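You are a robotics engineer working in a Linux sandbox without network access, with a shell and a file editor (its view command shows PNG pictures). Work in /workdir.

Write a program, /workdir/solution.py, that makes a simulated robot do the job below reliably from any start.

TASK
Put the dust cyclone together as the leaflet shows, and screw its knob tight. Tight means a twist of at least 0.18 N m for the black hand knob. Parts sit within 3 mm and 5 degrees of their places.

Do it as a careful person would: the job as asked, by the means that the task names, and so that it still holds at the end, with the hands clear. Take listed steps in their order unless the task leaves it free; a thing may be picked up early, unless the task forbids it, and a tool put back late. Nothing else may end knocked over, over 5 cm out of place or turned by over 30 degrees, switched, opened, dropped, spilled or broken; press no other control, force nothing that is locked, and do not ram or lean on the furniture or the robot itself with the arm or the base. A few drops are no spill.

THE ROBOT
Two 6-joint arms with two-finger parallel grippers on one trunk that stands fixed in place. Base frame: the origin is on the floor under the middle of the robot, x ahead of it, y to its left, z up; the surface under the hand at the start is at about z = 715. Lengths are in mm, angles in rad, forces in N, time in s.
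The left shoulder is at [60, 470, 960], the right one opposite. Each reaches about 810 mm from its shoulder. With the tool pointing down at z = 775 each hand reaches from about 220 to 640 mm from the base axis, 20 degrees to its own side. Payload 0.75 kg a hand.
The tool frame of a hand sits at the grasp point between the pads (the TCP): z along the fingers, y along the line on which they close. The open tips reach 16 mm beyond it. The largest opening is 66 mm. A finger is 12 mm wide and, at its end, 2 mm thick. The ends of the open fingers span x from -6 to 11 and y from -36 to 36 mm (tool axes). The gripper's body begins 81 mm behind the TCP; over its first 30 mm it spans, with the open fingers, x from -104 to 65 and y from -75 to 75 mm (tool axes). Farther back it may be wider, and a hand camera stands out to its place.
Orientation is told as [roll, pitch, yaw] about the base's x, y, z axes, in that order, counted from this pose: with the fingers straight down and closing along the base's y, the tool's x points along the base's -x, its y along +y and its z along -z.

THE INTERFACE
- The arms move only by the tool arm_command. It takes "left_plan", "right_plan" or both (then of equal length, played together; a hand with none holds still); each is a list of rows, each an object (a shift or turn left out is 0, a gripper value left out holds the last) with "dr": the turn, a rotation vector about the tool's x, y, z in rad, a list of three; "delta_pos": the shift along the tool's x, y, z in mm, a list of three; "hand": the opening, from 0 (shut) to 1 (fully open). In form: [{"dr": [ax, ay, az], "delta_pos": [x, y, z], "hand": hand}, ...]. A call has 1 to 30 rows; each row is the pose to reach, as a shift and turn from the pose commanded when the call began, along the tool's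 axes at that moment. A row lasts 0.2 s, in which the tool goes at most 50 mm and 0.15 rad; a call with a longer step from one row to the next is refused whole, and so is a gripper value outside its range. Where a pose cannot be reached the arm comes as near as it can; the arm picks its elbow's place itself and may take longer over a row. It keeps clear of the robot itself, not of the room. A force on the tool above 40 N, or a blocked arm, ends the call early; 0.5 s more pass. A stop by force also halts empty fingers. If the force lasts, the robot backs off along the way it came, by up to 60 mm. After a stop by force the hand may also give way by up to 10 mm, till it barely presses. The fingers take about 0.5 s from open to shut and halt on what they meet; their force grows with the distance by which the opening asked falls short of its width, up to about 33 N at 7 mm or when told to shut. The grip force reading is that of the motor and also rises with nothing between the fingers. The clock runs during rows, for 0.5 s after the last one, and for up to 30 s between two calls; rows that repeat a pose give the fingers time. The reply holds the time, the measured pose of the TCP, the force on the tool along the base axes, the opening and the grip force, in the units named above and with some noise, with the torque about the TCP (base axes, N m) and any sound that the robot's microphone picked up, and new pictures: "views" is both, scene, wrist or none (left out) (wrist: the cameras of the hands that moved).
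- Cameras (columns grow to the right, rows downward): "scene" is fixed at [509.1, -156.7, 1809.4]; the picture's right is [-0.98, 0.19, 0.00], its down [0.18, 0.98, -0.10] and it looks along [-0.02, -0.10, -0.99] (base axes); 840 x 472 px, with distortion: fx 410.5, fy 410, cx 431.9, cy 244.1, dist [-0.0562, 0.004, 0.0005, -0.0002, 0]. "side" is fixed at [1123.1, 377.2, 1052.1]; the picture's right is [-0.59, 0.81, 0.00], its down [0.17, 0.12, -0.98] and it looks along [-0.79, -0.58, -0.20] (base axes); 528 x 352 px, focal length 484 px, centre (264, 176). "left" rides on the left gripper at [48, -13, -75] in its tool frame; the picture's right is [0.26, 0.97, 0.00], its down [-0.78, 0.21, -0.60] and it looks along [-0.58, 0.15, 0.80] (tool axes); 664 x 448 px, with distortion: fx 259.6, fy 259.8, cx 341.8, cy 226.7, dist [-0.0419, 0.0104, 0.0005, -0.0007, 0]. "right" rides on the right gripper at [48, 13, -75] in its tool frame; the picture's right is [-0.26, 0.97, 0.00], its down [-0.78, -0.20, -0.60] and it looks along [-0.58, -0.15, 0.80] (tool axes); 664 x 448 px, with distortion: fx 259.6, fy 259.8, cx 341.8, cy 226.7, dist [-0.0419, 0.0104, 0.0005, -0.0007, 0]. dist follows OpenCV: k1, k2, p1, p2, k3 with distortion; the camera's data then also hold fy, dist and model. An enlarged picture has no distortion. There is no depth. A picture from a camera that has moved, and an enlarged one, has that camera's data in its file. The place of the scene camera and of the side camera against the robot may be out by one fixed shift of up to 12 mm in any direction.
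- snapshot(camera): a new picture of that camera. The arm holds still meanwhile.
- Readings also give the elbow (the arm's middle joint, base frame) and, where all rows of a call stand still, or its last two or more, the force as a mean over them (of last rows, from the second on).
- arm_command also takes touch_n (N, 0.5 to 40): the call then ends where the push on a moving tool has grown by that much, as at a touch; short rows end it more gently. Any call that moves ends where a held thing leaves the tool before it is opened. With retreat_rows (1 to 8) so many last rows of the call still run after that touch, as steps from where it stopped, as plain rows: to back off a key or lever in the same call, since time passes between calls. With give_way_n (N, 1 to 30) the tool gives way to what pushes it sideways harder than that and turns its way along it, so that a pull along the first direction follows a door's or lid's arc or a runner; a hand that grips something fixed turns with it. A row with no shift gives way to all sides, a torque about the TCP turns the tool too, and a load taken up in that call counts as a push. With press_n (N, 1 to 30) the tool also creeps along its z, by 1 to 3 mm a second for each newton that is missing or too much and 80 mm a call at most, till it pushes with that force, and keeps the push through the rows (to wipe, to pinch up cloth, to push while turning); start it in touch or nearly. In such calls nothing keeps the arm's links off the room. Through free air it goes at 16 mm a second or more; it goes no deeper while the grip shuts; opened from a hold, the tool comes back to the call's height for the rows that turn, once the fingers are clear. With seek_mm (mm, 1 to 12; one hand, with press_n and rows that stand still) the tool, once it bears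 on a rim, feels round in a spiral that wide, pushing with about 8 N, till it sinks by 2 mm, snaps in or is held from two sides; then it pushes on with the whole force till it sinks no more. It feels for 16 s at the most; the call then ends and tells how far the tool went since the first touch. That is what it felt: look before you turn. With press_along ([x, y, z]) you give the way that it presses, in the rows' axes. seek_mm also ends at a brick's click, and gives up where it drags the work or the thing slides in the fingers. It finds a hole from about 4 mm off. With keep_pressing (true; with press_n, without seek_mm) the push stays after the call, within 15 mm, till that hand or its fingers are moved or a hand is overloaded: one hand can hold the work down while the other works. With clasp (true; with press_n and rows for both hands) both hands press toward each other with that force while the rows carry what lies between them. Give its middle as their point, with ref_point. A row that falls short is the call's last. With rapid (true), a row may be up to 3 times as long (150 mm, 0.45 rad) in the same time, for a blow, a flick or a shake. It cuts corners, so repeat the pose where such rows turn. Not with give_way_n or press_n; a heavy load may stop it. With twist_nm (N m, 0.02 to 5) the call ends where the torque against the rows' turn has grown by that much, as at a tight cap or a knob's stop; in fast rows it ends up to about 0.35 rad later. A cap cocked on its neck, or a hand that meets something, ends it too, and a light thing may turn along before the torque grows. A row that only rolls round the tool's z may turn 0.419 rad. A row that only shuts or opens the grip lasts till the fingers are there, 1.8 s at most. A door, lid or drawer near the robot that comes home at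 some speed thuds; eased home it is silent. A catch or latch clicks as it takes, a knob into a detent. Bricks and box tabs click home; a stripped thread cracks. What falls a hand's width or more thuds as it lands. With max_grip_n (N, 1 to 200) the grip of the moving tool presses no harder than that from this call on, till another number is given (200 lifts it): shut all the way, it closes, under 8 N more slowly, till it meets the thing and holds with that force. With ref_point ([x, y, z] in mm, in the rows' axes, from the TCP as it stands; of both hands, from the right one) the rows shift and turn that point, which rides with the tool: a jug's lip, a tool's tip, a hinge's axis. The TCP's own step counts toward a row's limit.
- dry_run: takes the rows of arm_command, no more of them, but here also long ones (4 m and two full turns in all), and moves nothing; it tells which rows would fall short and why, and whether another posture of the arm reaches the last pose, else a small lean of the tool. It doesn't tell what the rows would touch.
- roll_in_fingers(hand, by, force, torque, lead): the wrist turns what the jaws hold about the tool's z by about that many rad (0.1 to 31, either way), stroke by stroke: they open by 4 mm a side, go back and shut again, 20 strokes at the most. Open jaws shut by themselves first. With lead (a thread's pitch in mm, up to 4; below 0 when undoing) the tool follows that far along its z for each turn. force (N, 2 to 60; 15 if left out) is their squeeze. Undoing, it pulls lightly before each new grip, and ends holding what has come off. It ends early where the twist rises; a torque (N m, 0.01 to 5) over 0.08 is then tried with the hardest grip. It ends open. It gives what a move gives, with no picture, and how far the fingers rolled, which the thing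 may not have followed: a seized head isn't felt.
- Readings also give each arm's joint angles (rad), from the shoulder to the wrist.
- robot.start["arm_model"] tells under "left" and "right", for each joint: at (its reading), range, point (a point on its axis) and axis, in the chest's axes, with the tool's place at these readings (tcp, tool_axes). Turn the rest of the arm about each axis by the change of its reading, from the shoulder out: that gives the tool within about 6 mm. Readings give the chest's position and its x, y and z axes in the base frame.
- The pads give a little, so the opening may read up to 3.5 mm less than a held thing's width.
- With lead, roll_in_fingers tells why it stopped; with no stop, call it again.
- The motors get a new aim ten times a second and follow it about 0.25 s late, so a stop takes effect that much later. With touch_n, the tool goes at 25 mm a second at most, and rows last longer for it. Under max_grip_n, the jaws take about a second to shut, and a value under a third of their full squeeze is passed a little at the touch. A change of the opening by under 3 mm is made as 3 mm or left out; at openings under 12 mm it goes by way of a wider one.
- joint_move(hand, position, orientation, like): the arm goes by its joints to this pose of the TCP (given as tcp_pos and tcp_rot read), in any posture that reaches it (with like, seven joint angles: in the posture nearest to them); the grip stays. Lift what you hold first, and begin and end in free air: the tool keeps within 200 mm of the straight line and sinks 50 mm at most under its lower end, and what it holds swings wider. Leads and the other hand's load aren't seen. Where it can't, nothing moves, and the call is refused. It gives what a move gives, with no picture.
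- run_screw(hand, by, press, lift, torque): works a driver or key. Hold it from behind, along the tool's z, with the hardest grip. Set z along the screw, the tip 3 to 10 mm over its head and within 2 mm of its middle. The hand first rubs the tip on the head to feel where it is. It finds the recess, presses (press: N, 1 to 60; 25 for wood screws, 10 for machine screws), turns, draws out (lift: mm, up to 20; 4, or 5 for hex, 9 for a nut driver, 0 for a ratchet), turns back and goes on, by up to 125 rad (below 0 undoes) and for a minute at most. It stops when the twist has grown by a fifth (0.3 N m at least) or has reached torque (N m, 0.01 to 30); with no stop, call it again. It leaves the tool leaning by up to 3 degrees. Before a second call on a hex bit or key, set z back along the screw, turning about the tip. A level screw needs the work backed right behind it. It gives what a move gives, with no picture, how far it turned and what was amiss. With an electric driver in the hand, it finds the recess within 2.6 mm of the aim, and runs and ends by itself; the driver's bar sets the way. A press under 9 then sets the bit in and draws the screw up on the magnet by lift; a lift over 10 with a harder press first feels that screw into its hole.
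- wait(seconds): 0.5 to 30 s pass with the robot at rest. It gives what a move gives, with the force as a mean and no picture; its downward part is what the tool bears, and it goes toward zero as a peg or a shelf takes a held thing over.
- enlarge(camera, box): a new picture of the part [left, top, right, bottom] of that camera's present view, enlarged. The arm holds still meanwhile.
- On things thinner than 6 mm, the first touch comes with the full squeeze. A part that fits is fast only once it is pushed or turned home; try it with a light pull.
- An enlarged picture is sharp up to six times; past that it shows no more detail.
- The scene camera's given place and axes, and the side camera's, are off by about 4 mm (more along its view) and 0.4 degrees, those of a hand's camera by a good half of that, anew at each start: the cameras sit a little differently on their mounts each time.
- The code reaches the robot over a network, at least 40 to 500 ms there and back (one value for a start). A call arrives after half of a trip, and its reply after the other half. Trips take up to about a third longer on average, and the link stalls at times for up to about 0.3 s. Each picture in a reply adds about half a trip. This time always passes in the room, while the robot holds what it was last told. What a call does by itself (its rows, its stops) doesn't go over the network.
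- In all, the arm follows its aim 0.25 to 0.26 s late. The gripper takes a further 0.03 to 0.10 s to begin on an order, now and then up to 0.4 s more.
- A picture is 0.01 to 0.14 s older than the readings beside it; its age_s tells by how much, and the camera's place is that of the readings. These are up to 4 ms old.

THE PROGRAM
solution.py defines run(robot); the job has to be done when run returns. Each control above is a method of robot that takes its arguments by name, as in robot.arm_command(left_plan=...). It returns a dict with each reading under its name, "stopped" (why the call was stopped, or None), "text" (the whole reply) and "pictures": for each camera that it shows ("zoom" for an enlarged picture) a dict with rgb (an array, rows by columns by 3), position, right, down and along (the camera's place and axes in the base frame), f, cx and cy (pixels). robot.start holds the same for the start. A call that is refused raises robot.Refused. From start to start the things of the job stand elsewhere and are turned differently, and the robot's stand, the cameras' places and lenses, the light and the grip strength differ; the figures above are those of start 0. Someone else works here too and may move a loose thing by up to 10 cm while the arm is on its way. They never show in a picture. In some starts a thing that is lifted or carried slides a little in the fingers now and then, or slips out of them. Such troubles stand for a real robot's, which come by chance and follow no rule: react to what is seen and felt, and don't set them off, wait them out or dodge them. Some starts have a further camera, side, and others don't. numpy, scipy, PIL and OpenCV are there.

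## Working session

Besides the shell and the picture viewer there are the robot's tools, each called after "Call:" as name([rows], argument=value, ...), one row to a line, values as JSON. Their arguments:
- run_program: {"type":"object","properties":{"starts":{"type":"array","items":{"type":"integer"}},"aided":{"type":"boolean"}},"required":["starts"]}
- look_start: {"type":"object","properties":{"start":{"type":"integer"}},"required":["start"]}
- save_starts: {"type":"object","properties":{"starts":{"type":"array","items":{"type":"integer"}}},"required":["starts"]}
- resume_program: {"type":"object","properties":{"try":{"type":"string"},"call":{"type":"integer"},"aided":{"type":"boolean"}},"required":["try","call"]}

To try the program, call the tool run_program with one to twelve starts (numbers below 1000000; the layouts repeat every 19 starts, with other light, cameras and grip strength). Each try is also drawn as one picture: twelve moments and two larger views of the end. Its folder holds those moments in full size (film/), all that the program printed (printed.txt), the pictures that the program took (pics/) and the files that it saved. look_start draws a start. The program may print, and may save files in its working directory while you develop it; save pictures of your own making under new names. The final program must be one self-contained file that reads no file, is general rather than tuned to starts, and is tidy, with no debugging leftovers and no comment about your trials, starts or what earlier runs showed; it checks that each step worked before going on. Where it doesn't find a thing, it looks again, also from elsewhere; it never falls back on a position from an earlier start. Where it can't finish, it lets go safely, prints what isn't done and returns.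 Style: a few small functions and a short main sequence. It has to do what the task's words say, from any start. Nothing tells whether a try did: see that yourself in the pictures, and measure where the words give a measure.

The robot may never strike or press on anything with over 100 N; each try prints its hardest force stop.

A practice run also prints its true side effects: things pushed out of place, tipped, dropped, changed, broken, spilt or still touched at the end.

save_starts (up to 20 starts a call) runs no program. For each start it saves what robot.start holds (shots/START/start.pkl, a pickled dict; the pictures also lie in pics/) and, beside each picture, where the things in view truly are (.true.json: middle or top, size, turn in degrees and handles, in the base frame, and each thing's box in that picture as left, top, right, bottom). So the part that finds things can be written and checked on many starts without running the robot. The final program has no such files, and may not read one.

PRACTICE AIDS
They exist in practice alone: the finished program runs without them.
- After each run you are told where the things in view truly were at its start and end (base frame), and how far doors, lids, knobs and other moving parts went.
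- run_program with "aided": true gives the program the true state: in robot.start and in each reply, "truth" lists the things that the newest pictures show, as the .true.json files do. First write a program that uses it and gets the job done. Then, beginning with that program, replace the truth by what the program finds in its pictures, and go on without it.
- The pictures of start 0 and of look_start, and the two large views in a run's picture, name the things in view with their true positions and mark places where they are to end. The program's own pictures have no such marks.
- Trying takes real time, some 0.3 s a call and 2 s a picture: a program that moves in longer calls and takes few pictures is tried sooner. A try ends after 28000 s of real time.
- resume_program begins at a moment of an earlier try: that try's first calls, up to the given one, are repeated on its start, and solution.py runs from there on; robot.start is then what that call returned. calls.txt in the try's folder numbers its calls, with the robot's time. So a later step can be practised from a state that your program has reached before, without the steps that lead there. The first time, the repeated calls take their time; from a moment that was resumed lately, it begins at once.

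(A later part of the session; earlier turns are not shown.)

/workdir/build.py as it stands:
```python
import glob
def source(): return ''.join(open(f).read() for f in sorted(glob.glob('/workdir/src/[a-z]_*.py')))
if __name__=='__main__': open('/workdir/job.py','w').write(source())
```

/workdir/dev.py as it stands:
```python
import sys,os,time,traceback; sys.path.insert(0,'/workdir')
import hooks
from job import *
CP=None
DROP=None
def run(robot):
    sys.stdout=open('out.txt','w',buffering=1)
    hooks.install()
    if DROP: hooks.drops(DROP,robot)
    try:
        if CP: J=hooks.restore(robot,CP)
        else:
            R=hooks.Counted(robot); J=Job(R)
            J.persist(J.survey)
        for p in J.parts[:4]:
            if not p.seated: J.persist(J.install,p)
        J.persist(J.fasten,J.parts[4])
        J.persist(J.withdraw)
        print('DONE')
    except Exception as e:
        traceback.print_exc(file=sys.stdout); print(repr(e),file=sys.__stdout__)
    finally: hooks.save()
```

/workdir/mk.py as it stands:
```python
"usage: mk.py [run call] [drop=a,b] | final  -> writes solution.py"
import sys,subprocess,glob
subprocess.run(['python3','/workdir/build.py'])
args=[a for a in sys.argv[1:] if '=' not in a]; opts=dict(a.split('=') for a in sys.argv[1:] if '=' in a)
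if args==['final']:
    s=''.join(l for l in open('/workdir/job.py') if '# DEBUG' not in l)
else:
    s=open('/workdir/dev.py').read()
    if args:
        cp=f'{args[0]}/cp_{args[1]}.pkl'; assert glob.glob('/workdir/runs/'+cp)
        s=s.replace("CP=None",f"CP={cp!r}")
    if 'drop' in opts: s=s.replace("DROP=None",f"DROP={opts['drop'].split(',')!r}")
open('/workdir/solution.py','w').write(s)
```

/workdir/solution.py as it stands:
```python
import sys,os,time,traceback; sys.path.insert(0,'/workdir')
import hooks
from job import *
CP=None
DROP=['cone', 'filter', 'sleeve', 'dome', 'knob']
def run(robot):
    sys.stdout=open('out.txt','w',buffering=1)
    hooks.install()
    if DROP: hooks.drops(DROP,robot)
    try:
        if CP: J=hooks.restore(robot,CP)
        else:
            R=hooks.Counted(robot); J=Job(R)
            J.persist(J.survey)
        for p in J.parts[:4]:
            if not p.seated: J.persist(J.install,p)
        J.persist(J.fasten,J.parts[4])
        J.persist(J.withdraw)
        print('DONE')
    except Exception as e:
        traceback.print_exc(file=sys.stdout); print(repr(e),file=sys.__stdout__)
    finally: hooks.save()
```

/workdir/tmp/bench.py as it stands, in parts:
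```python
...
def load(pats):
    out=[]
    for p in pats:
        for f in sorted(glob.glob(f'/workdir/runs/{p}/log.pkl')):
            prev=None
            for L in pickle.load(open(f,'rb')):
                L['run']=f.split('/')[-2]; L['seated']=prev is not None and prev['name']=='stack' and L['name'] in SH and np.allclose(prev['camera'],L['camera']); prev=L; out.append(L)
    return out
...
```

```bash
cd /workdir && awk '/^dome right/{p=1} /^peck/{if(p)exit} p' runs/033_start10/out.txt | cut -c1-200; for s in 0 7 10; do echo "== $s"; grep -E '^  twist|^stroke|slipped|fingers \(0, 200' runs/033_start$s/out.txt | awk '/^stroke|slipped/{printf "\n%s   ",$0; next} /twist/{printf "%s ",$3; next} {printf "[w %s f %s] ",$4,$5}' | tail -n 9; echo; done
```

```text
dome right [0.1 0.1 0. ]
  move right to [ 429.8 -113.3  894.4] within 4 miss [ 0.7 -1.7 -0.6] calls 1 t 441.2
  [64] locate stack q=0.45 at [ 428.6 -115.5  727. ] tilt [ 0. -0.] moved [ 0.4 -0.5  2.6] in tool [  2.2   1.6 166.3] 0.3s
  move right to [ 430.9 -115.   912. ] within 15 miss [-1.1 -1.1 -1.5] calls 1 t 442.6
  move right to [ 460.9 -271.1  882.7] within 4 miss [0.5 0.5 2.1] calls 1 t 446.4
  [65] recog dome q=0.72 at [ 456.9 -273.6  723.3] tilt [ 0.2 -0.4] moved [-1.7 -1.9 -0.4] in tool [  6.1  -1.1 160.4] 0.2s ('true', [450.0, -278.0, 774.0], 0)
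  move right to [ 459.6 -273.5  848.3] within 2 miss [-0.8  1.6 -0.8] calls 1 t 449.3
  [66] recog dome q=0.73 at [ 457.1 -273.8  723.3] tilt [ 0.1 -0.3] moved [ 0.1 -0.2 -0. ] in tool [  2.6  -2.  123.9] 0.2s ('true', [450.0, -278.0, 774.0], 0)
  move right to [ 459.5 -273.4  822.3] within 1.5 miss [-0.2  1.2  0.8] calls 1 t 450.9
  fingers (0,) 46.4 32.7 t 452.6
Trying again: the right arm was stopped in row 6 (right hand): the held thing left the tool.
CHECKPOINT  call 291 t 454.8
  move right to [ 458.5 -275.2  912. ] within 15 miss [-0.1 -0.  -3.6] calls 1 t 459.5
  move right to [ 364.  -254.3 1007.8] within 30 miss [-2.   0.4  1.9] calls 1 t 463.8
  candidates dome 5 [[452.0, -277.0, 719.0], [473.0, -290.0, 735.0], [524.0, -156.0, 765.0], [473.0, -260.0, 735.0], [581.0, 92.0, 798.0]] 6.6s
  [67] recog dome q=0.78 at [ 450.4 -275.7  724.1] tilt [-0.1  0.1] moved [-1.6  0.8  5.1] in tool [-40.3 -17.  296.4] 0.2s ('true', [442.0, -280.0, 774.0], 0)
dome right [0.2 0.2 0. ]
  move right to [ 430.2 -113.8  897. ] within 4 miss [ 0.  -0.1 -1.2] calls 1 t 477.5
  [68] locate stack q=0.44 at [ 428.5 -115.7  726.9] tilt [ 0. -0.] moved [-0.1 -0.1 -0.2] in tool [  1.8   1.  168.2] 0.3s
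  move right to [ 430.6 -114.1  912. ] within 15 miss [-0.8 -1.1 -5.7] calls 1 t 478.9
  move right to [ 452.2 -274.4  883.1] within 4 miss [-0.2  1.3  2. ] calls 1 t 482.7
  [69] recog dome q=0.74 at [ 448.9 -276.2  723.5] tilt [ 0.2 -0.4] moved [-1.5 -0.4 -0.6] in tool [  5.7  -0.3 160.9] 0.2s ('true', [442.0, -280.0, 774.0], 0)
  move right to [ 451.5 -276.   848.5] within 2 miss [-1.1 -1.2 -0.1] calls 2 t 486.5
  [70] recog dome q=0.74 at [ 448.8 -276.3  723. ] tilt [ 0.1 -0.3] moved [-0.  -0.1 -0.5] in tool [  0.7   1.  124.9] 0.2s ('true', [442.0, -280.0, 774.0], 0)
  move right to [ 451.3 -275.8  822. ] within 1.5 miss [-0.9 -0.4  0.1] calls 3 t 490.2
  fingers (0,) 46.1 33.5 t 491.9
  [71] locate dome q=0.71 at [ 446.3 -278.3  761.3] tilt [0.5 0. ] moved [-0.7  0.1  0.8] in tool [ 1.9 -0.1 98.9] 0.1s ('true', [439.0, -282.0, 812.0], 0)
Trying again: the right arm was stopped in row 3 (right hand): the held thing left the tool.
CHECKPOINT  call 317 t 495.4
  move right to [ 361.3 -259.1 1010.3] within 30 miss [-1.6 -1.  -0.2] calls 1 t 502.9
  candidates dome 5 [[447.0, -273.0, 719.0], [524.0, -156.0, 765.0], [467.0, -287.0, 735.0], [468.0, -258.0, 735.0], [505.0, -182.0, 798.0]] 6.2s
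  [72] recog dome q=0.79 at [ 445.2 -273.   724.1] tilt [-0.1  0.1] moved [-1.8  0.3  5.1] in tool [-46.   -8.3 294.7] 0.2s ('true', [437.0, -278.0, 774.0], 0)
dome right [0.2 0.2 0. ]
  move right to [ 430.1 -113.9  896.9] within 4 miss [ 0.9 -0.1 -2.5] calls 1 t 515.9
  [73] locate stack q=0.43 at [ 428.8 -115.5  725.2] tilt [ 0. -0.] moved [ 0.3  0.2 -1.7] in tool [  2.6   1.9 168.4] 0.3s
  move right to [ 431.6 -114.   912. ] within 15 miss [-0.1 -0.5 -5.7] calls 1 t 517.3
  move right to [ 447.  -271.9  883.1] within 4 miss [0.2 0.8 2.6] calls 1 t 521.3
  [74] recog dome q=0.74 at [ 443.7 -273.8  723.6] tilt [ 0.2 -0.3] moved [-1.6 -0.8 -0.5] in tool [  5.8  -0.9 161.4] 0.2s ('true', [437.0, -278.0, 774.0], 0)
  move right to [ 446.4 -273.7  848.6] within 2 miss [0.5 1.5 0.3] calls 1 t 524.2
  [75] recog dome q=0.74 at [ 443.8 -273.7  723.2] tilt [ 0.2 -0.3] moved [ 0.1  0.2 -0.4] in tool [  4.   -1.  125.1] 0.2s ('true', [437.0, -278.0, 774.0], 0)
  move right to [ 446.4 -273.3  822.2] within 1.5 miss [-0.3 -0.2 -0.3] calls 2 t 526.6
  fingers (0,) 46.1 32.7 t 527.8
  [76] locate dome q=0.73 at [ 441.5 -274.7  762.1] tilt [ 0.6 -0.3] moved [0.  0.3 0.4] in tool [ 0.7  0.3 97.6] 0.1s ('true', [435.0, -279.0, 813.0], 0)
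  move right to [ 444.1 -274.8 1007.8] within 15 miss [-1.7 -0.9 -2.6] calls 1 t 532.0
  move right to [ 430.  -114.6  987.8] within 4 miss [2.7 0.4 1.9] calls 1 t 536.2
  [77] locate dome q=0.72 at [ 432.2 -114.8  891.5] tilt [-0.4  0. ] moved [-0.1 -0.  -0.1] in tool [ 0.8  0.3 97.7] 0.1s ('true', [426.0, -118.0, 942.0], 1)
  move right to [ 429.9 -114.6  887.9] within 0.8 miss [ 0.5  0.5 -0.4] calls 5 t 543.3
  [78] locate dome q=0.71 at [ 429.3 -116.2  780.4] tilt [-0.3  0.1] moved [-0.   0.   0.1] in tool [ 0.8  0.4 97.6] 0.1s ('true', [424.0, -120.0, 831.0], 1)
== 0
stroke 2.6 [ -1.1  -4.9 130.5] 0.4 lean 0.6 in tool [ 0.3  1.6 19. ] 0.09   
stroke 2.6 [ -1.1  -5.6 129.5] 0.4 lean 0.3 in tool [ 2.1  0.5 20. ] 0.08   
stroke 1.96 [ -0.9  -5.5 128.9] 0.3 lean 0.2 in tool [ 1.3 -0.7 22.1] 0.07   
stroke 0.57 [ -0.3  -6.6 128. ] 0.7 lean 0.2 in tool [-1.6  0.2 18.8] 0.03   
stroke 0.4 [ -0.6  -6.9 127.9] 1.0 lean 0.3 in tool [-1.5 -1.  22.2] 0.07   [w 32.9 f 32.9] 0.11 0.14 0.11 0.11 0.12 0.06 0.1 0.13 0.12 0.12 0.13 0.13 0.09 0.11 0.13 0.13 0.11 0.11 0.11 0.12 0.14 
stroke 0.4 [ -0.2  -7.  127.5] 0.5 lean 0.2 in tool [-0.8 -0.4 22.2] 0.09   [w 32.6 f 33.0] 0.07 0.1 0.11 0.12 0.14 0.07 0.16 0.04 0.1 0.07 0.14 0.12 0.12 0.13 0.13 0.15 0.1 0.09 0.16 0.12 0.07 
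stroke 0.4 [ -0.2  -6.2 127.3] 0.4 lean 0.2 in tool [-0.5  0.1 22.3] 0.07   [w 32.6 f 33.0] 0.05 0.12 0.1 0.11 0.11 0.07 0.11 0.11 0.09 0.12 0.1 0.11 0.11 0.08 0.15 0.14 0.12 0.15 0.09 0.12 0.14 
stroke 0.4 [ -0.7  -5.7 127.2] 0.7 lean 0.3 in tool [-0.5 -1.9 19.8] 0.06   [w 32.9 f 32.9] 0.13 0.11 0.11 0.11 0.12 0.1 0.1 0.11 0.1 0.09 0.09 0.06 0.11 0.11 0.1 0.08 0.17 0.12 0.13 0.2 0.16 
stroke 0.4 [ -2.1  -7.3 127.3] 0.8 lean 0.4 in tool [ 0.4 -2.2 22.5] 0.06   [w 32.2 f 33.4] 0.2 0.15 0.27 0.31 0.28 0.32 0.34 0.41 
== 7
stroke 2.6 [  1.   -0.8 130.5] 0.5 lean 0.0 in tool [ 1.2  0.3 19.7] 0.12   
stroke 2.6 [  0.8  -1.4 129.5] 0.6 lean 0.4 in tool [ 2.  -1.2 18.5] 0.1   
stroke 1.85 [  0.5  -2.2 128.3] 0.5 lean 0.3 in tool [ 0.8  0.1 20.7] 0.09   
stroke 0.4 [  0.   -3.  127.8] 0.7 lean 0.4 in tool [ 1.2 -1.6 20.5] 0.09   [w 32.5 f 30.9] 0.08 0.1 0.15 0.1 0.11 0.11 0.11 0.1 0.08 0.06 0.09 0.08 0.08 0.09 0.08 0.14 0.15 0.12 0.07 0.08 0.12 
stroke 0.4 [  0.5  -2.4 127.6] 0.5 lean 0.0 in tool [ 0.1 -1.2 20.2] 0.07   [w 32.2 f 30.6] 0.12 0.13 0.11 0.09 0.11 0.13 0.14 0.11 0.11 0.12 0.1 0.1 0.1 0.08 0.15 0.1 0.14 0.09 0.12 0.1 0.14 
stroke 0.4 [  1.2  -2.1 127.5] 0.6 lean 0.1 in tool [ 0.5 -0.9 20. ] 0.05   [w 32.8 f 31.4] 0.09 0.12 0.11 0.1 0.16 0.13 0.14 0.11 0.09 0.11 0.11 0.1 0.12 0.11 0.07 0.1 0.09 0.11 0.11 0.1 0.12 
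stroke 0.4 [  1.6  -1.5 127.4] 0.6 lean 0.1 in tool [ 0.2 -0.4 19.7] 0.08   [w 32.0 f 30.7] 0.1 0.16 0.11 0.1 0.12 0.12 0.12 0.13 0.11 0.12 0.09 0.11 0.13 0.11 0.12 0.12 0.12 0.11 0.08 0.15 0.1 
stroke 0.4 [  1.9  -1.4 127.1] 0.2 lean 0.0 in tool [-0.4  0.6 19.6] 0.09   [w 32.8 f 30.5] 0.1 0.07 0.11 0.12 0.11 0.11 0.11 0.12 0.1 0.08 0.11 0.13 0.11 0.09 0.11 0.07 0.16 0.1 0.13 0.12 0.12 
stroke 0.4 [  2.   -1.2 127.3] 0.7 lean 0.2 in tool [ 0.5  0.1 19.7] 0.03   [w 32.2 f 31.3] 0.13 0.07 0.13 0.16 0.18 0.2 0.23 0.24 0.29 0.31 0.26 0.23 0.35 0.36 0.44 
== 10
stroke 2.6 [ -1.5  -3.2 133.5] 0.5 lean 0.4 in tool [-0.7  1.6 18.3] 0.08   
stroke 2.6 [ -2.6  -5.5 132.3] 0.6 lean 0.1 in tool [-1.6  1.4 18.6] 0.06   
stroke 2.6 [ -1.   -6.7 132. ] 1.0 lean 0.2 in tool [-1.7  1.9 20.7] 0.1   
stroke 2.6 [ -0.5  -7.6 130.9] 0.9 lean 0.2 in tool [-1.2  0.8 20.1] 0.09   
stroke 2.6 [ -0.8  -7.3 129.7] 0.8 lean 0.4 in tool [-1.1 -0.1 20.7] 0.06   
stroke 2.49 [ -0.8  -7.6 128.8] 0.6 lean 0.1 in tool [-2.2  1.  21.3] 0.08   
stroke 0.4 [  0.4  -7.1 128.1] 1.5 lean 0.2 in tool [ 1.1  0.8 20.2] 0.09   [w 32.8 f 33.1] 0.11 0.1 0.1 0.14 0.1 0.16 0.11 0.09 0.14 0.14 0.09 0.1 0.16 0.15 0.13 0.13 0.15 0.13 0.07 0.13 0.11 
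stroke 0.4 [ -0.2  -6.  126.9] 0.9 lean 0.1 in tool [ 1.1  1.  19.2] 0.13   [w 32.0 f 32.9] 0.1 0.14 0.12 0.11 0.1 0.12 0.15 0.11 0.18 0.1 0.14 0.13 0.1 0.13 0.11 0.14 0.11 0.12 0.11 0.09 0.08 
stroke 0.4 [ -0.7  -5.7 127. ] 0.9 lean 0.3 in tool [ 1.9  1.5 20.1] 0.08   [w 32.8 f 33.3] 0.11 0.16 0.19 0.23 0.23 0.2 0.27 0.28 0.31 0.38 
```

```bash
cd /workdir && ls shots/0 shots/0/pics start0/pics && python3 - <<'E'
import json,glob
for f in glob.glob('shots/0/pics/*scene*.true.json'):
    d=json.load(open(f))
    for t in (d if isinstance(d,list) else d.get('things',d)):
        if any(k in t['name'] for k in ('foot','knob','cone','board','dome')): print(t)
E
```

```text
shots/0:
pics
start.pkl

shots/0/pics:
000_left.json
000_left.png
000_left.true.json
000_right.json
000_right.png
000_right.true.json
000_scene.json
000_scene.png
000_scene.true.json
000_side.json
000_side.png
000_side.true.json

start0/pics:
000_left.json
000_left.png
000_right.json
000_right.png
000_scene.json
000_scene.png
000_side.json
000_side.png
{'name': 'orange cone', 'centre': [433.0, -69.0, 749.0], 'size': [54.0, 54.0, 44.0], 'yaw': 72.0, 'tilt': 0, 'foot_top_z': [727.0, 771.0], 'box': [457, 304, 478, 327]}
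{'name': 'clear dome', 'centre': [415.0, -175.0, 774.0], 'size': [93.0, 93.0, 94.0], 'yaw': -90.0, 'tilt': 0, 'foot_top_z': [727.0, 821.0], 'box': [447, 253, 486, 291]}
{'name': 'black hand knob', 'centre': [485.0, 173.0, 737.0], 'size': [34.0, 34.0, 21.0], 'yaw': 76.0, 'tilt': 0, 'foot_top_z': [727.0, 748.0], 'box': [457, 406, 471, 421]}
{'name': 'cyclone foot', 'centre': [404.0, 30.0, 797.0], 'size': [92.0, 131.0, 140.0], 'yaw': -90.0, 'tilt': 0, 'foot_top_z': [727.0, 867.0], 'box': [459, 334, 512, 373]}
{'name': 'grey job board', 'centre': [385.0, 30.0, 729.0], 'size': [540.0, 210.0, 28.0], 'yaw': -90.0, 'tilt': 0, 'foot_top_z': [715.0, 743.0], 'box': [433, 240, 553, 462]}
```

View /workdir/runs/033_start10/film.png

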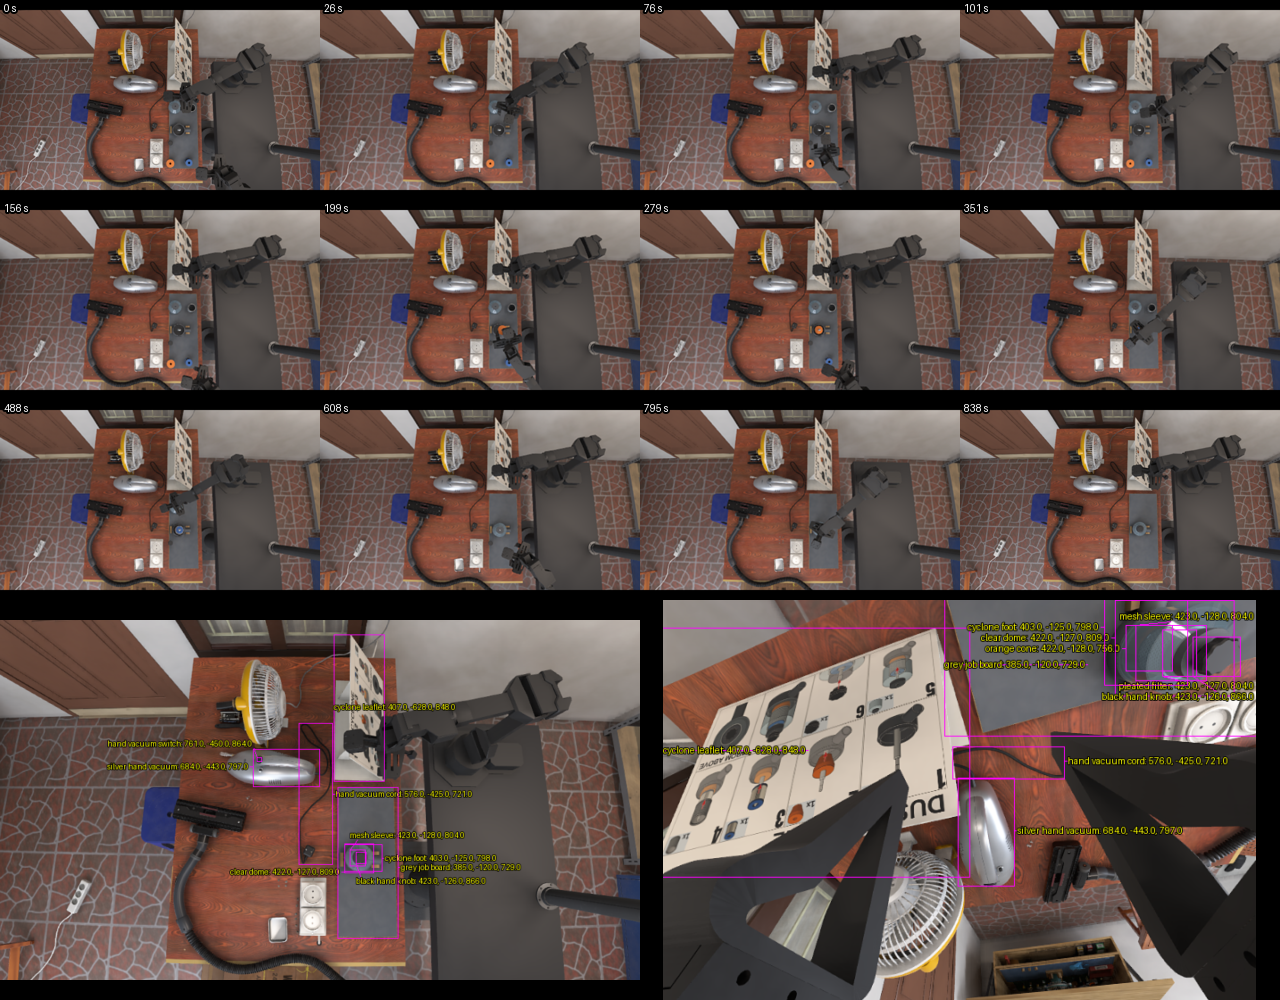

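```bash
cd /workdir && python3 mk.py
```

```text
(no output)
```

Call:
run_program(starts=[77,78,79,80,81,84,87,88,90,91,93,94])

```text
start 77: the program ran to its end; ended at 849 s after 533 calls; force stops 0; side effects: none; picture: runs/034_start77/film.png
truly, at the start (base frame, mm): orange cone middle [406.0, 209.0, 749.0], turned -123.0 degrees; pleated filter middle [308.0, 223.0, 753.0], turned -71.0 degrees; mesh sleeve middle [345.0, -80.0, 753.0], turned -90.0 degrees; clear dome middle [339.0, -182.0, 774.0], turned 110.0 degrees; black hand knob middle [489.0, 196.0, 737.0], turned 155.0 degrees; cyclone foot middle [403.0, 30.0, 797.0], turned -90.0 degrees; grey job board middle [385.0, 30.0, 729.0], turned -90.0 degrees; black hand vacuum plug middle [595.0, 0.0, 734.0], turned -25.0 degrees; hand vacuum cord middle [576.0, -275.0, 721.0]
truly, at the end (base frame, mm): orange cone middle [421.0, 25.0, 755.0], turned -80.0 degrees; pleated filter middle [421.0, 25.0, 803.0], turned 0.0 degrees; mesh sleeve middle [421.0, 25.0, 803.0], turned -80.0 degrees; clear dome middle [421.0, 24.0, 808.0], turned -176.0 degrees; black hand knob middle [422.0, 24.0, 866.0], turned 151.0 degrees; cyclone leaflet middle [390.0, -515.0, 848.0], turned -91.0 degrees; hand vacuum cord middle [576.0, -275.0, 721.0]; yellow desk fan middle [748.0, -501.0, 862.0], turned 90.0 degrees; hand vacuum switch middle [761.0, -300.0, 864.0], turned to -11.0 degrees (shut -11.0, open 11.0); silver hand vacuum middle [684.0, -293.0, 797.0], turned 85.0 degrees; fan rotor middle [764.0, -501.0, 870.0], turned to -0.0 degrees (shut 0.0, open 360.0)
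truly, parts that move: hand vacuum switch turns from -11 (shut) to 11 (open) degrees: -11 at the start, -11 to -11 on the way, -11 at the end; fan rotor turns from 0 (shut) to 360 (open) degrees: -0 at the start, -0 to -0 on the way, -0 at the end; dust cup release button slides from 0 (shut) to 3 (open) mm: -0 at the start, -0 to -0 on the way, -0 at the end

start 78: the program ran to its end; ended at 590 s after 440 calls; force stops 0; side effects: none; picture: runs/034_start78/film.png
truly, at the start (base frame, mm): orange cone middle [397.0, 164.0, 749.0], turned -156.0 degrees; pleated filter middle [478.0, 213.0, 753.0], turned -97.0 degrees; mesh sleeve middle [313.0, -250.0, 753.0], turned 154.0 degrees; clear dome middle [419.0, -202.0, 774.0], turned 100.0 degrees; black hand knob middle [436.0, 72.0, 737.0], turned 14.0 degrees; cyclone foot middle [404.0, -20.0, 797.0], turned -90.0 degrees; grey job board middle [385.0, -20.0, 729.0], turned -90.0 degrees; hand vacuum cord middle [576.0, -325.0, 721.0]; black hand vacuum plug middle [595.0, -50.0, 734.0], turned -25.0 degrees; cyclone leaflet middle [390.0, -560.0, 848.0], turned -87.0 degrees; silver hand vacuum middle [684.0, -343.0, 797.0], turned 85.0 degrees; hand vacuum switch middle [761.0, -350.0, 864.0], turned to -11.0 degrees (shut -11.0, open 11.0); dust cup release button middle [762.0, -324.0, 826.0], slid to -0.0 (shut 0.0, open 3.0)
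truly, at the end (base frame, mm): orange cone middle [422.0, -26.0, 756.0], turned -108.0 degrees; pleated filter middle [423.0, -26.0, 804.0], turned 171.0 degrees; mesh sleeve middle [424.0, -26.0, 804.0], turned -95.0 degrees; clear dome middle [423.0, -26.0, 809.0], turned 160.0 degrees; black hand knob middle [423.0, -25.0, 866.0], turned 14.0 degrees; cyclone leaflet middle [390.0, -560.0, 848.0], turned -87.0 degrees; hand vacuum cord middle [576.0, -325.0, 721.0]; hand vacuum switch middle [761.0, -350.0, 864.0], turned to -11.0 degrees (shut -11.0, open 11.0); silver hand vacuum middle [684.0, -343.0, 797.0], turned 85.0 degrees; yellow desk fan middle [748.0, -552.0, 862.0], turned 89.0 degrees
truly, parts that move: hand vacuum switch turns from -11 (shut) to 11 (open) degrees: -11 at the start, -11 to -11 on the way, -11 at the end; dust cup release button slides from 0 (shut) to 3 (open) mm: -0 at the start, -0 to -0 on the way, -0 at the end

start 79: the program ran to its end; ended at 572 s after 371 calls; force stops 0; side effects: none; picture: runs/034_start79/film.png
truly, at the start (base frame, mm): orange cone middle [406.0, 91.0, 749.0], turned -7.0 degrees; pleated filter middle [329.0, 164.0, 753.0], turned 50.0 degrees; mesh sleeve middle [267.0, -281.0, 753.0], turned 131.0 degrees; clear dome middle [383.0, -288.0, 774.0], turned 28.0 degrees; black hand knob middle [405.0, -184.0, 737.0], turned -109.0 degrees; cyclone foot middle [354.0, -70.0, 797.0], turned -90.0 degrees; grey job board middle [335.0, -70.0, 729.0], turned -90.0 degrees; hand vacuum cord middle [526.0, -375.0, 721.0]; black hand vacuum plug middle [545.0, -100.0, 734.0], turned -25.0 degrees; silver hand vacuum middle [634.0, -393.0, 797.0], turned 85.0 degrees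; hand vacuum switch middle [711.0, -400.0, 864.0], turned to -11.0 degrees (shut -11.0, open 11.0); dust cup release button middle [712.0, -374.0, 826.0], slid to -0.0 (shut 0.0, open 3.0); cyclone leaflet middle [338.0, -596.0, 848.0], turned -89.0 degrees; steel parts dish middle [650.0, 175.0, 723.0], turned 94.0 degrees
truly, at the end (base frame, mm): orange cone middle [372.0, -79.0, 757.0], turned -87.0 degrees; pleated filter middle [373.0, -78.0, 805.0], turned 104.0 degrees; mesh sleeve middle [373.0, -78.0, 805.0], turned 81.0 degrees; clear dome middle [374.0, -77.0, 810.0], turned 94.0 degrees; black hand knob middle [376.0, -75.0, 867.0], turned 167.0 degrees; cyclone leaflet middle [338.0, -596.0, 848.0], turned -89.0 degrees; hand vacuum cord middle [526.0, -375.0, 721.0]; hand vacuum switch middle [711.0, -400.0, 864.0], turned to -11.0 degrees (shut -11.0, open 11.0); silver hand vacuum middle [634.0, -393.0, 797.0], turned 85.0 degrees; dust cup release button middle [712.0, -374.0, 826.0], slid to -0.0 (shut 0.0, open 3.0); fan speed knob middle [770.0, -544.0, 975.0], turned to 0.0 degrees (shut 0.0, open 100.0); yellow desk fan middle [698.0, -602.0, 862.0], turned 89.0 degrees; fan rotor middle [714.0, -602.0, 870.0], turned to -0.0 degrees (shut 0.0, open 360.0); cyclone foot middle [354.0, -75.0, 800.0], turned -99.0 degrees
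truly, parts that move: hand vacuum switch turns from -11 (shut) to 11 (open) degrees: -11 at the start, -11 to -11 on the way, -11 at the end; dust cup release button slides from 0 (shut) to 3 (open) mm: -0 at the start, -0 to -0 on the way, -0 at the end; fan speed knob turns from 0 (shut) to 100 (open) degrees: 0 at the start, 0 to 0 on the way, 0 at the end; fan rotor turns from 0 (shut) to 360 (open) degrees: -0 at the start, -0 to -0 on the way, -0 at the end

start 80: the program ran to its end; ended at 706 s after 395 calls; force stops 0; side effects: none; picture: runs/034_start80/film.png
truly, at the start (base frame, mm): orange cone middle [320.0, 13.0, 749.0], turned 103.0 degrees; pleated filter middle [477.0, 121.0, 753.0], turned -40.0 degrees; mesh sleeve middle [333.0, -217.0, 753.0], turned 71.0 degrees; clear dome middle [368.0, -337.0, 774.0], turned -174.0 degrees; black hand knob middle [437.0, 24.0, 737.0], turned -105.0 degrees; cyclone foot middle [404.0, -120.0, 797.0], turned -90.0 degrees; grey job board middle [385.0, -120.0, 729.0], turned -90.0 degrees; black hand vacuum plug middle [595.0, -150.0, 734.0], turned -25.0 degrees; hand vacuum cord middle [576.0, -425.0, 721.0]; grit crumb by the sockets middle [633.0, 22.0, 718.0], turned -122.0 degrees; grit crumb by the sockets middle [636.0, 44.0, 717.0], turned 55.0 degrees; grit crumb by the sockets middle [639.0, 73.0, 718.0], turned 22.0 degrees
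truly, at the end (base frame, mm): orange cone middle [421.0, -126.0, 755.0], turned 76.0 degrees; pleated filter middle [421.0, -125.0, 803.0], turned -144.0 degrees; mesh sleeve middle [421.0, -126.0, 803.0], turned 66.0 degrees; clear dome middle [421.0, -126.0, 808.0], turned 102.0 degrees; black hand knob middle [422.0, -125.0, 866.0], turned -140.0 degrees; cyclone leaflet middle [396.0, -637.0, 848.0], turned -91.0 degrees; hand vacuum cord middle [576.0, -425.0, 721.0]; cyclone foot middle [402.0, -124.0, 797.0], turned -95.0 degrees; grey job board middle [385.0, -120.0, 729.0], turned -90.0 degrees; silver hand vacuum middle [684.0, -443.0, 797.0], turned 85.0 degrees
truly, parts that move: hand vacuum switch turns from -11 (shut) to 11 (open) degrees: -11 at the start, -11 to -11 on the way, -11 at the end; dust cup release button slides from 0 (shut) to 3 (open) mm: -0 at the start, -0 to -0 on the way, -0 at the end

start 81: the program ran to its end; ended at 590 s after 445 calls; force stops 0; side effects: none; picture: runs/034_start81/film.png
truly, at the start (base frame, mm): orange cone middle [339.0, 130.0, 749.0], turned -110.0 degrees; pleated filter middle [236.0, 283.0, 753.0], turned 49.0 degrees; mesh sleeve middle [245.0, -80.0, 753.0], turned -90.0 degrees; clear dome middle [315.0, -175.0, 774.0], turned -90.0 degrees; black hand knob middle [312.0, 296.0, 737.0], turned -3.0 degrees; cyclone foot middle [304.0, 30.0, 797.0], turned -90.0 degrees; grey job board middle [285.0, 30.0, 729.0], turned -90.0 degrees; black hand vacuum plug middle [495.0, 0.0, 734.0], turned -25.0 degrees; grit crumb by the sockets middle [537.0, 262.0, 718.0], turned -30.0 degrees; hand vacuum cord middle [476.0, -275.0, 721.0]; steel parts dish middle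 [600.0, 275.0, 723.0], turned 94.0 degrees
truly, at the end (base frame, mm): orange cone middle [326.0, 21.0, 756.0], turned -121.0 degrees; pleated filter middle [327.0, 20.0, 804.0], turned 67.0 degrees; mesh sleeve middle [328.0, 20.0, 804.0], turned -164.0 degrees; clear dome middle [328.0, 20.0, 809.0], turned 5.0 degrees; black hand knob middle [329.0, 19.0, 867.0], turned -50.0 degrees; cyclone leaflet middle [277.0, -516.0, 848.0], turned -92.0 degrees; yellow desk fan middle [648.0, -502.0, 862.0], turned 89.0 degrees; hand vacuum switch middle [661.0, -300.0, 864.0], turned to -11.0 degrees (shut -11.0, open 11.0); fan rotor middle [664.0, -502.0, 870.0], turned to -0.0 degrees (shut 0.0, open 360.0); hand vacuum cord middle [476.0, -275.0, 721.0]; silver hand vacuum middle [584.0, -293.0, 797.0], turned 85.0 degrees; dust cup release button middle [662.0, -274.0, 826.0], slid to -0.0 (shut 0.0, open 3.0); fan front grille middle [705.0, -502.0, 870.0], turned 89.0 degrees; grit crumb by the sockets middle [537.0, 262.0, 718.0], turned -30.0 degrees; steel parts dish middle [600.0, 275.0, 723.0], turned 94.0 degrees
truly, parts that move: dust cup release button slides from 0 (shut) to 3 (open) mm: -0 at the start, -0 to -0 on the way, -0 at the end; hand vacuum switch turns from -11 (shut) to 11 (open) degrees: -11 at the start, -11 to -11 on the way, -11 at the end; fan rotor turns from 0 (shut) to 360 (open) degrees: -0 at the start, -0 to -0 on the way, -0 at the end

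start 84: the program ran to its end; ended at 656 s after 451 calls; force stops 0; side effects: none; picture: runs/034_start84/film.png
truly, at the start (base frame, mm): orange cone middle [274.0, 93.0, 749.0], turned 37.0 degrees; pleated filter middle [398.0, -6.0, 753.0], turned -76.0 degrees; mesh sleeve middle [400.0, -229.0, 753.0], turned 77.0 degrees; clear dome middle [315.0, -342.0, 774.0], turned -99.0 degrees; black hand knob middle [429.0, 133.0, 737.0], turned 167.0 degrees; cyclone foot middle [354.0, -120.0, 797.0], turned -90.0 degrees; hand vacuum cord middle [526.0, -425.0, 721.0]; black hand vacuum plug middle [545.0, -150.0, 734.0], turned -25.0 degrees; grey job board middle [335.0, -120.0, 729.0], turned -90.0 degrees; silver hand vacuum middle [634.0, -443.0, 797.0], turned 85.0 degrees; hand vacuum switch middle [711.0, -450.0, 864.0], turned to -11.0 degrees (shut -11.0, open 11.0); dust cup release button middle [712.0, -424.0, 826.0], slid to -0.0 (shut 0.0, open 3.0); cyclone leaflet middle [338.0, -650.0, 848.0], turned -90.0 degrees; hand vacuum dust cup middle [796.0, -458.0, 768.0], turned 85.0 degrees; fan speed knob middle [770.0, -594.0, 975.0], turned to 0.0 degrees (shut 0.0, open 100.0)
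truly, at the end (base frame, mm): orange cone middle [374.0, -124.0, 755.0], turned 14.0 degrees; pleated filter middle [374.0, -124.0, 803.0], turned -91.0 degrees; mesh sleeve middle [374.0, -124.0, 803.0], turned 80.0 degrees; clear dome middle [374.0, -124.0, 808.0], turned -108.0 degrees; black hand knob middle [375.0, -124.0, 865.0], turned 55.0 degrees; hand vacuum cord middle [526.0, -425.0, 721.0]; hand vacuum switch middle [711.0, -450.0, 864.0], turned to -11.0 degrees (shut -11.0, open 11.0); cyclone leaflet middle [338.0, -650.0, 848.0], turned -90.0 degrees; silver hand vacuum middle [634.0, -443.0, 797.0], turned 85.0 degrees; cyclone foot middle [355.0, -123.0, 797.0], turned -93.0 degrees; grey job board middle [335.0, -120.0, 729.0], turned -90.0 degrees; black hand vacuum plug middle [545.0, -150.0, 734.0], turned -25.0 degrees
truly, parts that move: hand vacuum switch turns from -11 (shut) to 11 (open) degrees: -11 at the start, -11 to -11 on the way, -11 at the end; dust cup release button slides from 0 (shut) to 3 (open) mm: -0 at the start, -0 to -0 on the way, -0 at the end; fan speed knob turns from 0 (shut) to 100 (open) degrees: 0 at the start, 0 to 0 on the way, 0 at the end

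start 87: the program ran to its end; ended at 716 s after 565 calls; force stops 0; side effects: none; picture: runs/034_start87/film.png
truly, at the start (base frame, mm): orange cone middle [505.0, 83.0, 744.0], turned 15.0 degrees; pleated filter middle [395.0, 233.0, 753.0], turned 135.0 degrees; mesh sleeve middle [345.0, -197.0, 753.0], turned -127.0 degrees; clear dome middle [461.0, -136.0, 774.0], turned -93.0 degrees; black hand knob middle [471.0, 164.0, 737.0], turned 17.0 degrees; cyclone foot middle [404.0, -20.0, 797.0], turned -90.0 degrees; grey job board middle [385.0, -20.0, 729.0], turned -90.0 degrees; black hand vacuum plug middle [595.0, -50.0, 734.0], turned -25.0 degrees; hand vacuum cord middle [576.0, -325.0, 721.0]
truly, at the end (base frame, mm): orange cone middle [421.0, -27.0, 756.0], turned -70.0 degrees; pleated filter middle [421.0, -26.0, 804.0], turned -175.0 degrees; mesh sleeve middle [422.0, -26.0, 804.0], turned -86.0 degrees; clear dome middle [421.0, -26.0, 809.0], turned -91.0 degrees; black hand knob middle [422.0, -25.0, 866.0], turned 31.0 degrees; cyclone leaflet middle [374.0, -550.0, 848.0], turned -89.0 degrees; hand vacuum cord middle [576.0, -325.0, 721.0]; hand vacuum switch middle [761.0, -350.0, 864.0], turned to -11.0 degrees (shut -11.0, open 11.0); silver hand vacuum middle [684.0, -343.0, 797.0], turned 85.0 degrees; yellow desk fan middle [748.0, -552.0, 862.0], turned 89.0 degrees; dust cup release button middle [762.0, -324.0, 826.0], slid to -0.0 (shut 0.0, open 3.0)
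truly, parts that move: dust cup release button slides from 0 (shut) to 3 (open) mm: -0 at the start, -0 to -0 on the way, -0 at the end; hand vacuum switch turns from -11 (shut) to 11 (open) degrees: -11 at the start, -11 to -11 on the way, -11 at the end

start 88: the program ran to its end; ended at 789 s after 542 calls; force stops 0; side effects: none; picture: runs/034_start88/film.png
truly, at the start (base frame, mm): orange cone middle [335.0, 72.0, 749.0], turned -117.0 degrees; pleated filter middle [425.0, 111.0, 753.0], turned -56.0 degrees; mesh sleeve middle [441.0, 28.0, 753.0], turned 16.0 degrees; clear dome middle [453.0, -221.0, 774.0], turned -10.0 degrees; black hand knob middle [323.0, 185.0, 737.0], turned 76.0 degrees; cyclone foot middle [404.0, -70.0, 797.0], turned -90.0 degrees; grey job board middle [385.0, -70.0, 729.0], turned -90.0 degrees; steel parts dish middle [700.0, 175.0, 723.0], turned 94.0 degrees
truly, at the end (base frame, mm): orange cone middle [422.0, -76.0, 755.0], turned -142.0 degrees; pleated filter middle [422.0, -75.0, 803.0], turned -13.0 degrees; mesh sleeve middle [422.0, -76.0, 803.0], turned 33.0 degrees; clear dome middle [423.0, -76.0, 808.0], turned 2.0 degrees; black hand knob middle [423.0, -75.0, 866.0], turned 142.0 degrees; cyclone leaflet middle [400.0, -605.0, 848.0], turned -92.0 degrees; hand vacuum cord middle [576.0, -375.0, 721.0]; silver hand vacuum middle [684.0, -393.0, 797.0], turned 85.0 degrees; cyclone foot middle [403.0, -74.0, 797.0], turned -96.0 degrees; dust cup release button middle [762.0, -374.0, 826.0], slid to -0.0 (shut 0.0, open 3.0)
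truly, parts that move: dust cup release button slides from 0 (shut) to 3 (open) mm: -0 at the start, -0 to -0 on the way, -0 at the end; hand vacuum switch turns from -11 (shut) to 11 (open) degrees: -11 at the start, -11 to -11 on the way, -11 at the end

start 90: the program ran to its end; ended at 965 s after 558 calls; force stops 0; side effects: none; picture: runs/034_start90/film.png
truly, at the start (base frame, mm): orange cone middle [368.0, 148.0, 749.0], turned -78.0 degrees; pleated filter middle [507.0, 122.0, 748.0], turned 138.0 degrees; mesh sleeve middle [323.0, -214.0, 753.0], turned -166.0 degrees; clear dome middle [427.0, -293.0, 774.0], turned 14.0 degrees; black hand knob middle [401.0, 218.0, 725.0], turned -134.0 degrees; cyclone foot middle [404.0, -70.0, 797.0], turned -90.0 degrees; grey job board middle [385.0, -70.0, 729.0], turned -90.0 degrees; black hand vacuum plug middle [595.0, -100.0, 734.0], turned -25.0 degrees; hand vacuum cord middle [576.0, -375.0, 721.0]
truly, at the end (base frame, mm): orange cone middle [417.0, -76.0, 755.0], turned -145.0 degrees; pleated filter middle [418.0, -76.0, 803.0], turned 75.0 degrees; mesh sleeve middle [418.0, -76.0, 803.0], turned -179.0 degrees; clear dome middle [419.0, -76.0, 808.0], turned 85.0 degrees; black hand knob middle [419.0, -76.0, 866.0], turned -112.0 degrees; cyclone leaflet middle [395.0, -583.0, 848.0], turned -87.0 degrees; hand vacuum cord middle [576.0, -375.0, 721.0]; silver hand vacuum middle [684.0, -393.0, 797.0], turned 85.0 degrees; cyclone foot middle [399.0, -74.0, 798.0], turned -96.0 degrees
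truly, parts that move: dust cup release button slides from 0 (shut) to 3 (open) mm: -0 at the start, -0 to -0 on the way, -0 at the end; hand vacuum switch turns from -11 (shut) to 11 (open) degrees: -11 at the start, -11 to -11 on the way, -11 at the end

start 91: the program ran to its end; ended at 868 s after 503 calls; force stops 0; side effects: none; picture: runs/034_start91/film.png
truly, at the start (base frame, mm): orange cone middle [281.0, 68.0, 749.0], turned -155.0 degrees; pleated filter middle [301.0, 182.0, 753.0], turned 159.0 degrees; mesh sleeve middle [363.0, -178.0, 753.0], turned -97.0 degrees; clear dome middle [289.0, -288.0, 774.0], turned -174.0 degrees; black hand knob middle [366.0, 69.0, 737.0], turned -143.0 degrees; cyclone foot middle [304.0, -70.0, 797.0], turned -90.0 degrees; grey job board middle [285.0, -70.0, 729.0], turned -90.0 degrees; black hand vacuum plug middle [495.0, -100.0, 734.0], turned -25.0 degrees; grit crumb middle [576.0, 11.0, 718.0], turned -130.0 degrees; steel parts dish middle [600.0, 175.0, 723.0], turned 94.0 degrees; hand vacuum cord middle [476.0, -375.0, 721.0]
truly, at the end (base frame, mm): orange cone middle [318.0, -76.0, 756.0], turned -110.0 degrees; pleated filter middle [318.0, -76.0, 804.0], turned -135.0 degrees; mesh sleeve middle [318.0, -75.0, 804.0], turned -98.0 degrees; clear dome middle [319.0, -77.0, 809.0], turned 180.0 degrees; black hand knob middle [319.0, -76.0, 866.0], turned -152.0 degrees; hand vacuum switch middle [661.0, -400.0, 864.0], turned to -11.0 degrees (shut -11.0, open 11.0); cyclone leaflet middle [282.0, -583.0, 848.0], turned -91.0 degrees; hand vacuum cord middle [476.0, -375.0, 721.0]; silver hand vacuum middle [584.0, -393.0, 797.0], turned 85.0 degrees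; dust cup release button middle [662.0, -374.0, 826.0], slid to -0.0 (shut 0.0, open 3.0); yellow desk fan middle [648.0, -601.0, 862.0], turned 90.0 degrees; fan rotor middle [664.0, -601.0, 870.0], turned to -0.0 degrees (shut 0.0, open 360.0); fan front grille middle [706.0, -602.0, 870.0], turned 90.0 degrees
truly, parts that move: dust cup release button slides from 0 (shut) to 3 (open) mm: -0 at the start, -0 to -0 on the way, -0 at the end; hand vacuum switch turns from -11 (shut) to 11 (open) degrees: -11 at the start, -11 to -11 on the way, -11 at the end; fan rotor turns from 0 (shut) to 360 (open) degrees: -0 at the start, -0 to -0 on the way, -0 at the end

start 93: the program ran to its end; ended at 699 s after 475 calls; force stops 0; side effects: none; picture: runs/034_start93/film.png
truly, at the start (base frame, mm): orange cone middle [410.0, 70.0, 749.0], turned 94.0 degrees; pleated filter middle [335.0, 213.0, 753.0], turned 10.0 degrees; mesh sleeve middle [395.0, -120.0, 753.0], turned 4.0 degrees; clear dome middle [365.0, -225.0, 774.0], turned -90.0 degrees; black hand knob middle [384.0, 135.0, 737.0], turned -119.0 degrees; cyclone foot middle [354.0, -20.0, 797.0], turned -90.0 degrees; grey job board middle [335.0, -20.0, 729.0], turned -90.0 degrees; black hand vacuum plug middle [545.0, -50.0, 734.0], turned -25.0 degrees; hand vacuum cord middle [526.0, -325.0, 721.0]; silver hand vacuum middle [634.0, -343.0, 797.0], turned 85.0 degrees; hand vacuum switch middle [711.0, -350.0, 864.0], turned to -11.0 degrees (shut -11.0, open 11.0); dust cup release button middle [712.0, -324.0, 826.0], slid to -0.0 (shut 0.0, open 3.0); cyclone leaflet middle [342.0, -550.0, 848.0], turned -96.0 degrees
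truly, at the end (base frame, mm): orange cone middle [372.0, -27.0, 756.0], turned 89.0 degrees; pleated filter middle [372.0, -27.0, 804.0], turned 63.0 degrees; mesh sleeve middle [373.0, -28.0, 804.0], turned -4.0 degrees; clear dome middle [373.0, -27.0, 809.0], turned 147.0 degrees; black hand knob middle [373.0, -27.0, 866.0], turned 83.0 degrees; cyclone leaflet middle [342.0, -550.0, 848.0], turned -96.0 degrees; hand vacuum cord middle [526.0, -325.0, 721.0]; hand vacuum switch middle [711.0, -350.0, 864.0], turned to -11.0 degrees (shut -11.0, open 11.0); silver hand vacuum middle [634.0, -343.0, 797.0], turned 85.0 degrees; yellow desk fan middle [698.0, -552.0, 862.0], turned 89.0 degrees; dust cup release button middle [712.0, -324.0, 826.0], slid to -0.0 (shut 0.0, open 3.0); fan rotor middle [714.0, -552.0, 870.0], turned to -0.0 degrees (shut 0.0, open 360.0); fan front grille middle [755.0, -552.0, 870.0], turned 89.0 degrees
truly, parts that move: hand vacuum switch turns from -11 (shut) to 11 (open) degrees: -11 at the start, -11 to -11 on the way, -11 at the end; dust cup release button slides from 0 (shut) to 3 (open) mm: -0 at the start, -0 to -0 on the way, -0 at the end; fan rotor turns from 0 (shut) to 360 (open) degrees: -0 at the start, -0 to -0 on the way, -0 at the end

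start 94: the program ran to its end; ended at 824 s after 512 calls; force stops 0; side effects: none; picture: runs/034_start94/film.png
truly, at the start (base frame, mm): orange cone middle [350.0, 145.0, 749.0], turned -90.0 degrees; pleated filter middle [432.0, 288.0, 753.0], turned 69.0 degrees; mesh sleeve middle [326.0, 229.0, 753.0], turned -37.0 degrees; clear dome middle [433.0, -139.0, 774.0], turned -175.0 degrees; black hand knob middle [503.0, 98.0, 728.0], turned -172.0 degrees; cyclone foot middle [404.0, 30.0, 797.0], turned -90.0 degrees; grey job board middle [385.0, 30.0, 729.0], turned -90.0 degrees
truly, at the end (base frame, mm): orange cone middle [424.0, 23.0, 756.0], turned -45.0 degrees; pleated filter middle [425.0, 23.0, 803.0], turned 38.0 degrees; mesh sleeve middle [425.0, 23.0, 803.0], turned 36.0 degrees; clear dome middle [425.0, 22.0, 808.0], turned -120.0 degrees; black hand knob middle [426.0, 23.0, 866.0], turned 121.0 degrees; cyclone leaflet middle [408.0, -490.0, 848.0], turned -89.0 degrees; hand vacuum cord middle [576.0, -275.0, 721.0]; yellow desk fan middle [748.0, -502.0, 862.0], turned 89.0 degrees; hand vacuum switch middle [761.0, -300.0, 864.0], turned to -11.0 degrees (shut -11.0, open 11.0); silver hand vacuum middle [684.0, -293.0, 797.0], turned 85.0 degrees; fan rotor middle [764.0, -502.0, 870.0], turned to -0.0 degrees (shut 0.0, open 360.0); fan speed knob middle [820.0, -444.0, 975.0], turned to 0.0 degrees (shut 0.0, open 100.0)
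truly, parts that move: hand vacuum switch turns from -11 (shut) to 11 (open) degrees: -11 at the start, -11 to -11 on the way, -11 at the end; fan rotor turns from 0 (shut) to 360 (open) degrees: -0 at the start, -0 to -0 on the way, -0 at the end; fan speed knob turns from 0 (shut) to 100 (open) degrees: 0 at the start, 0 to 0 on the way, 0 at the end
```

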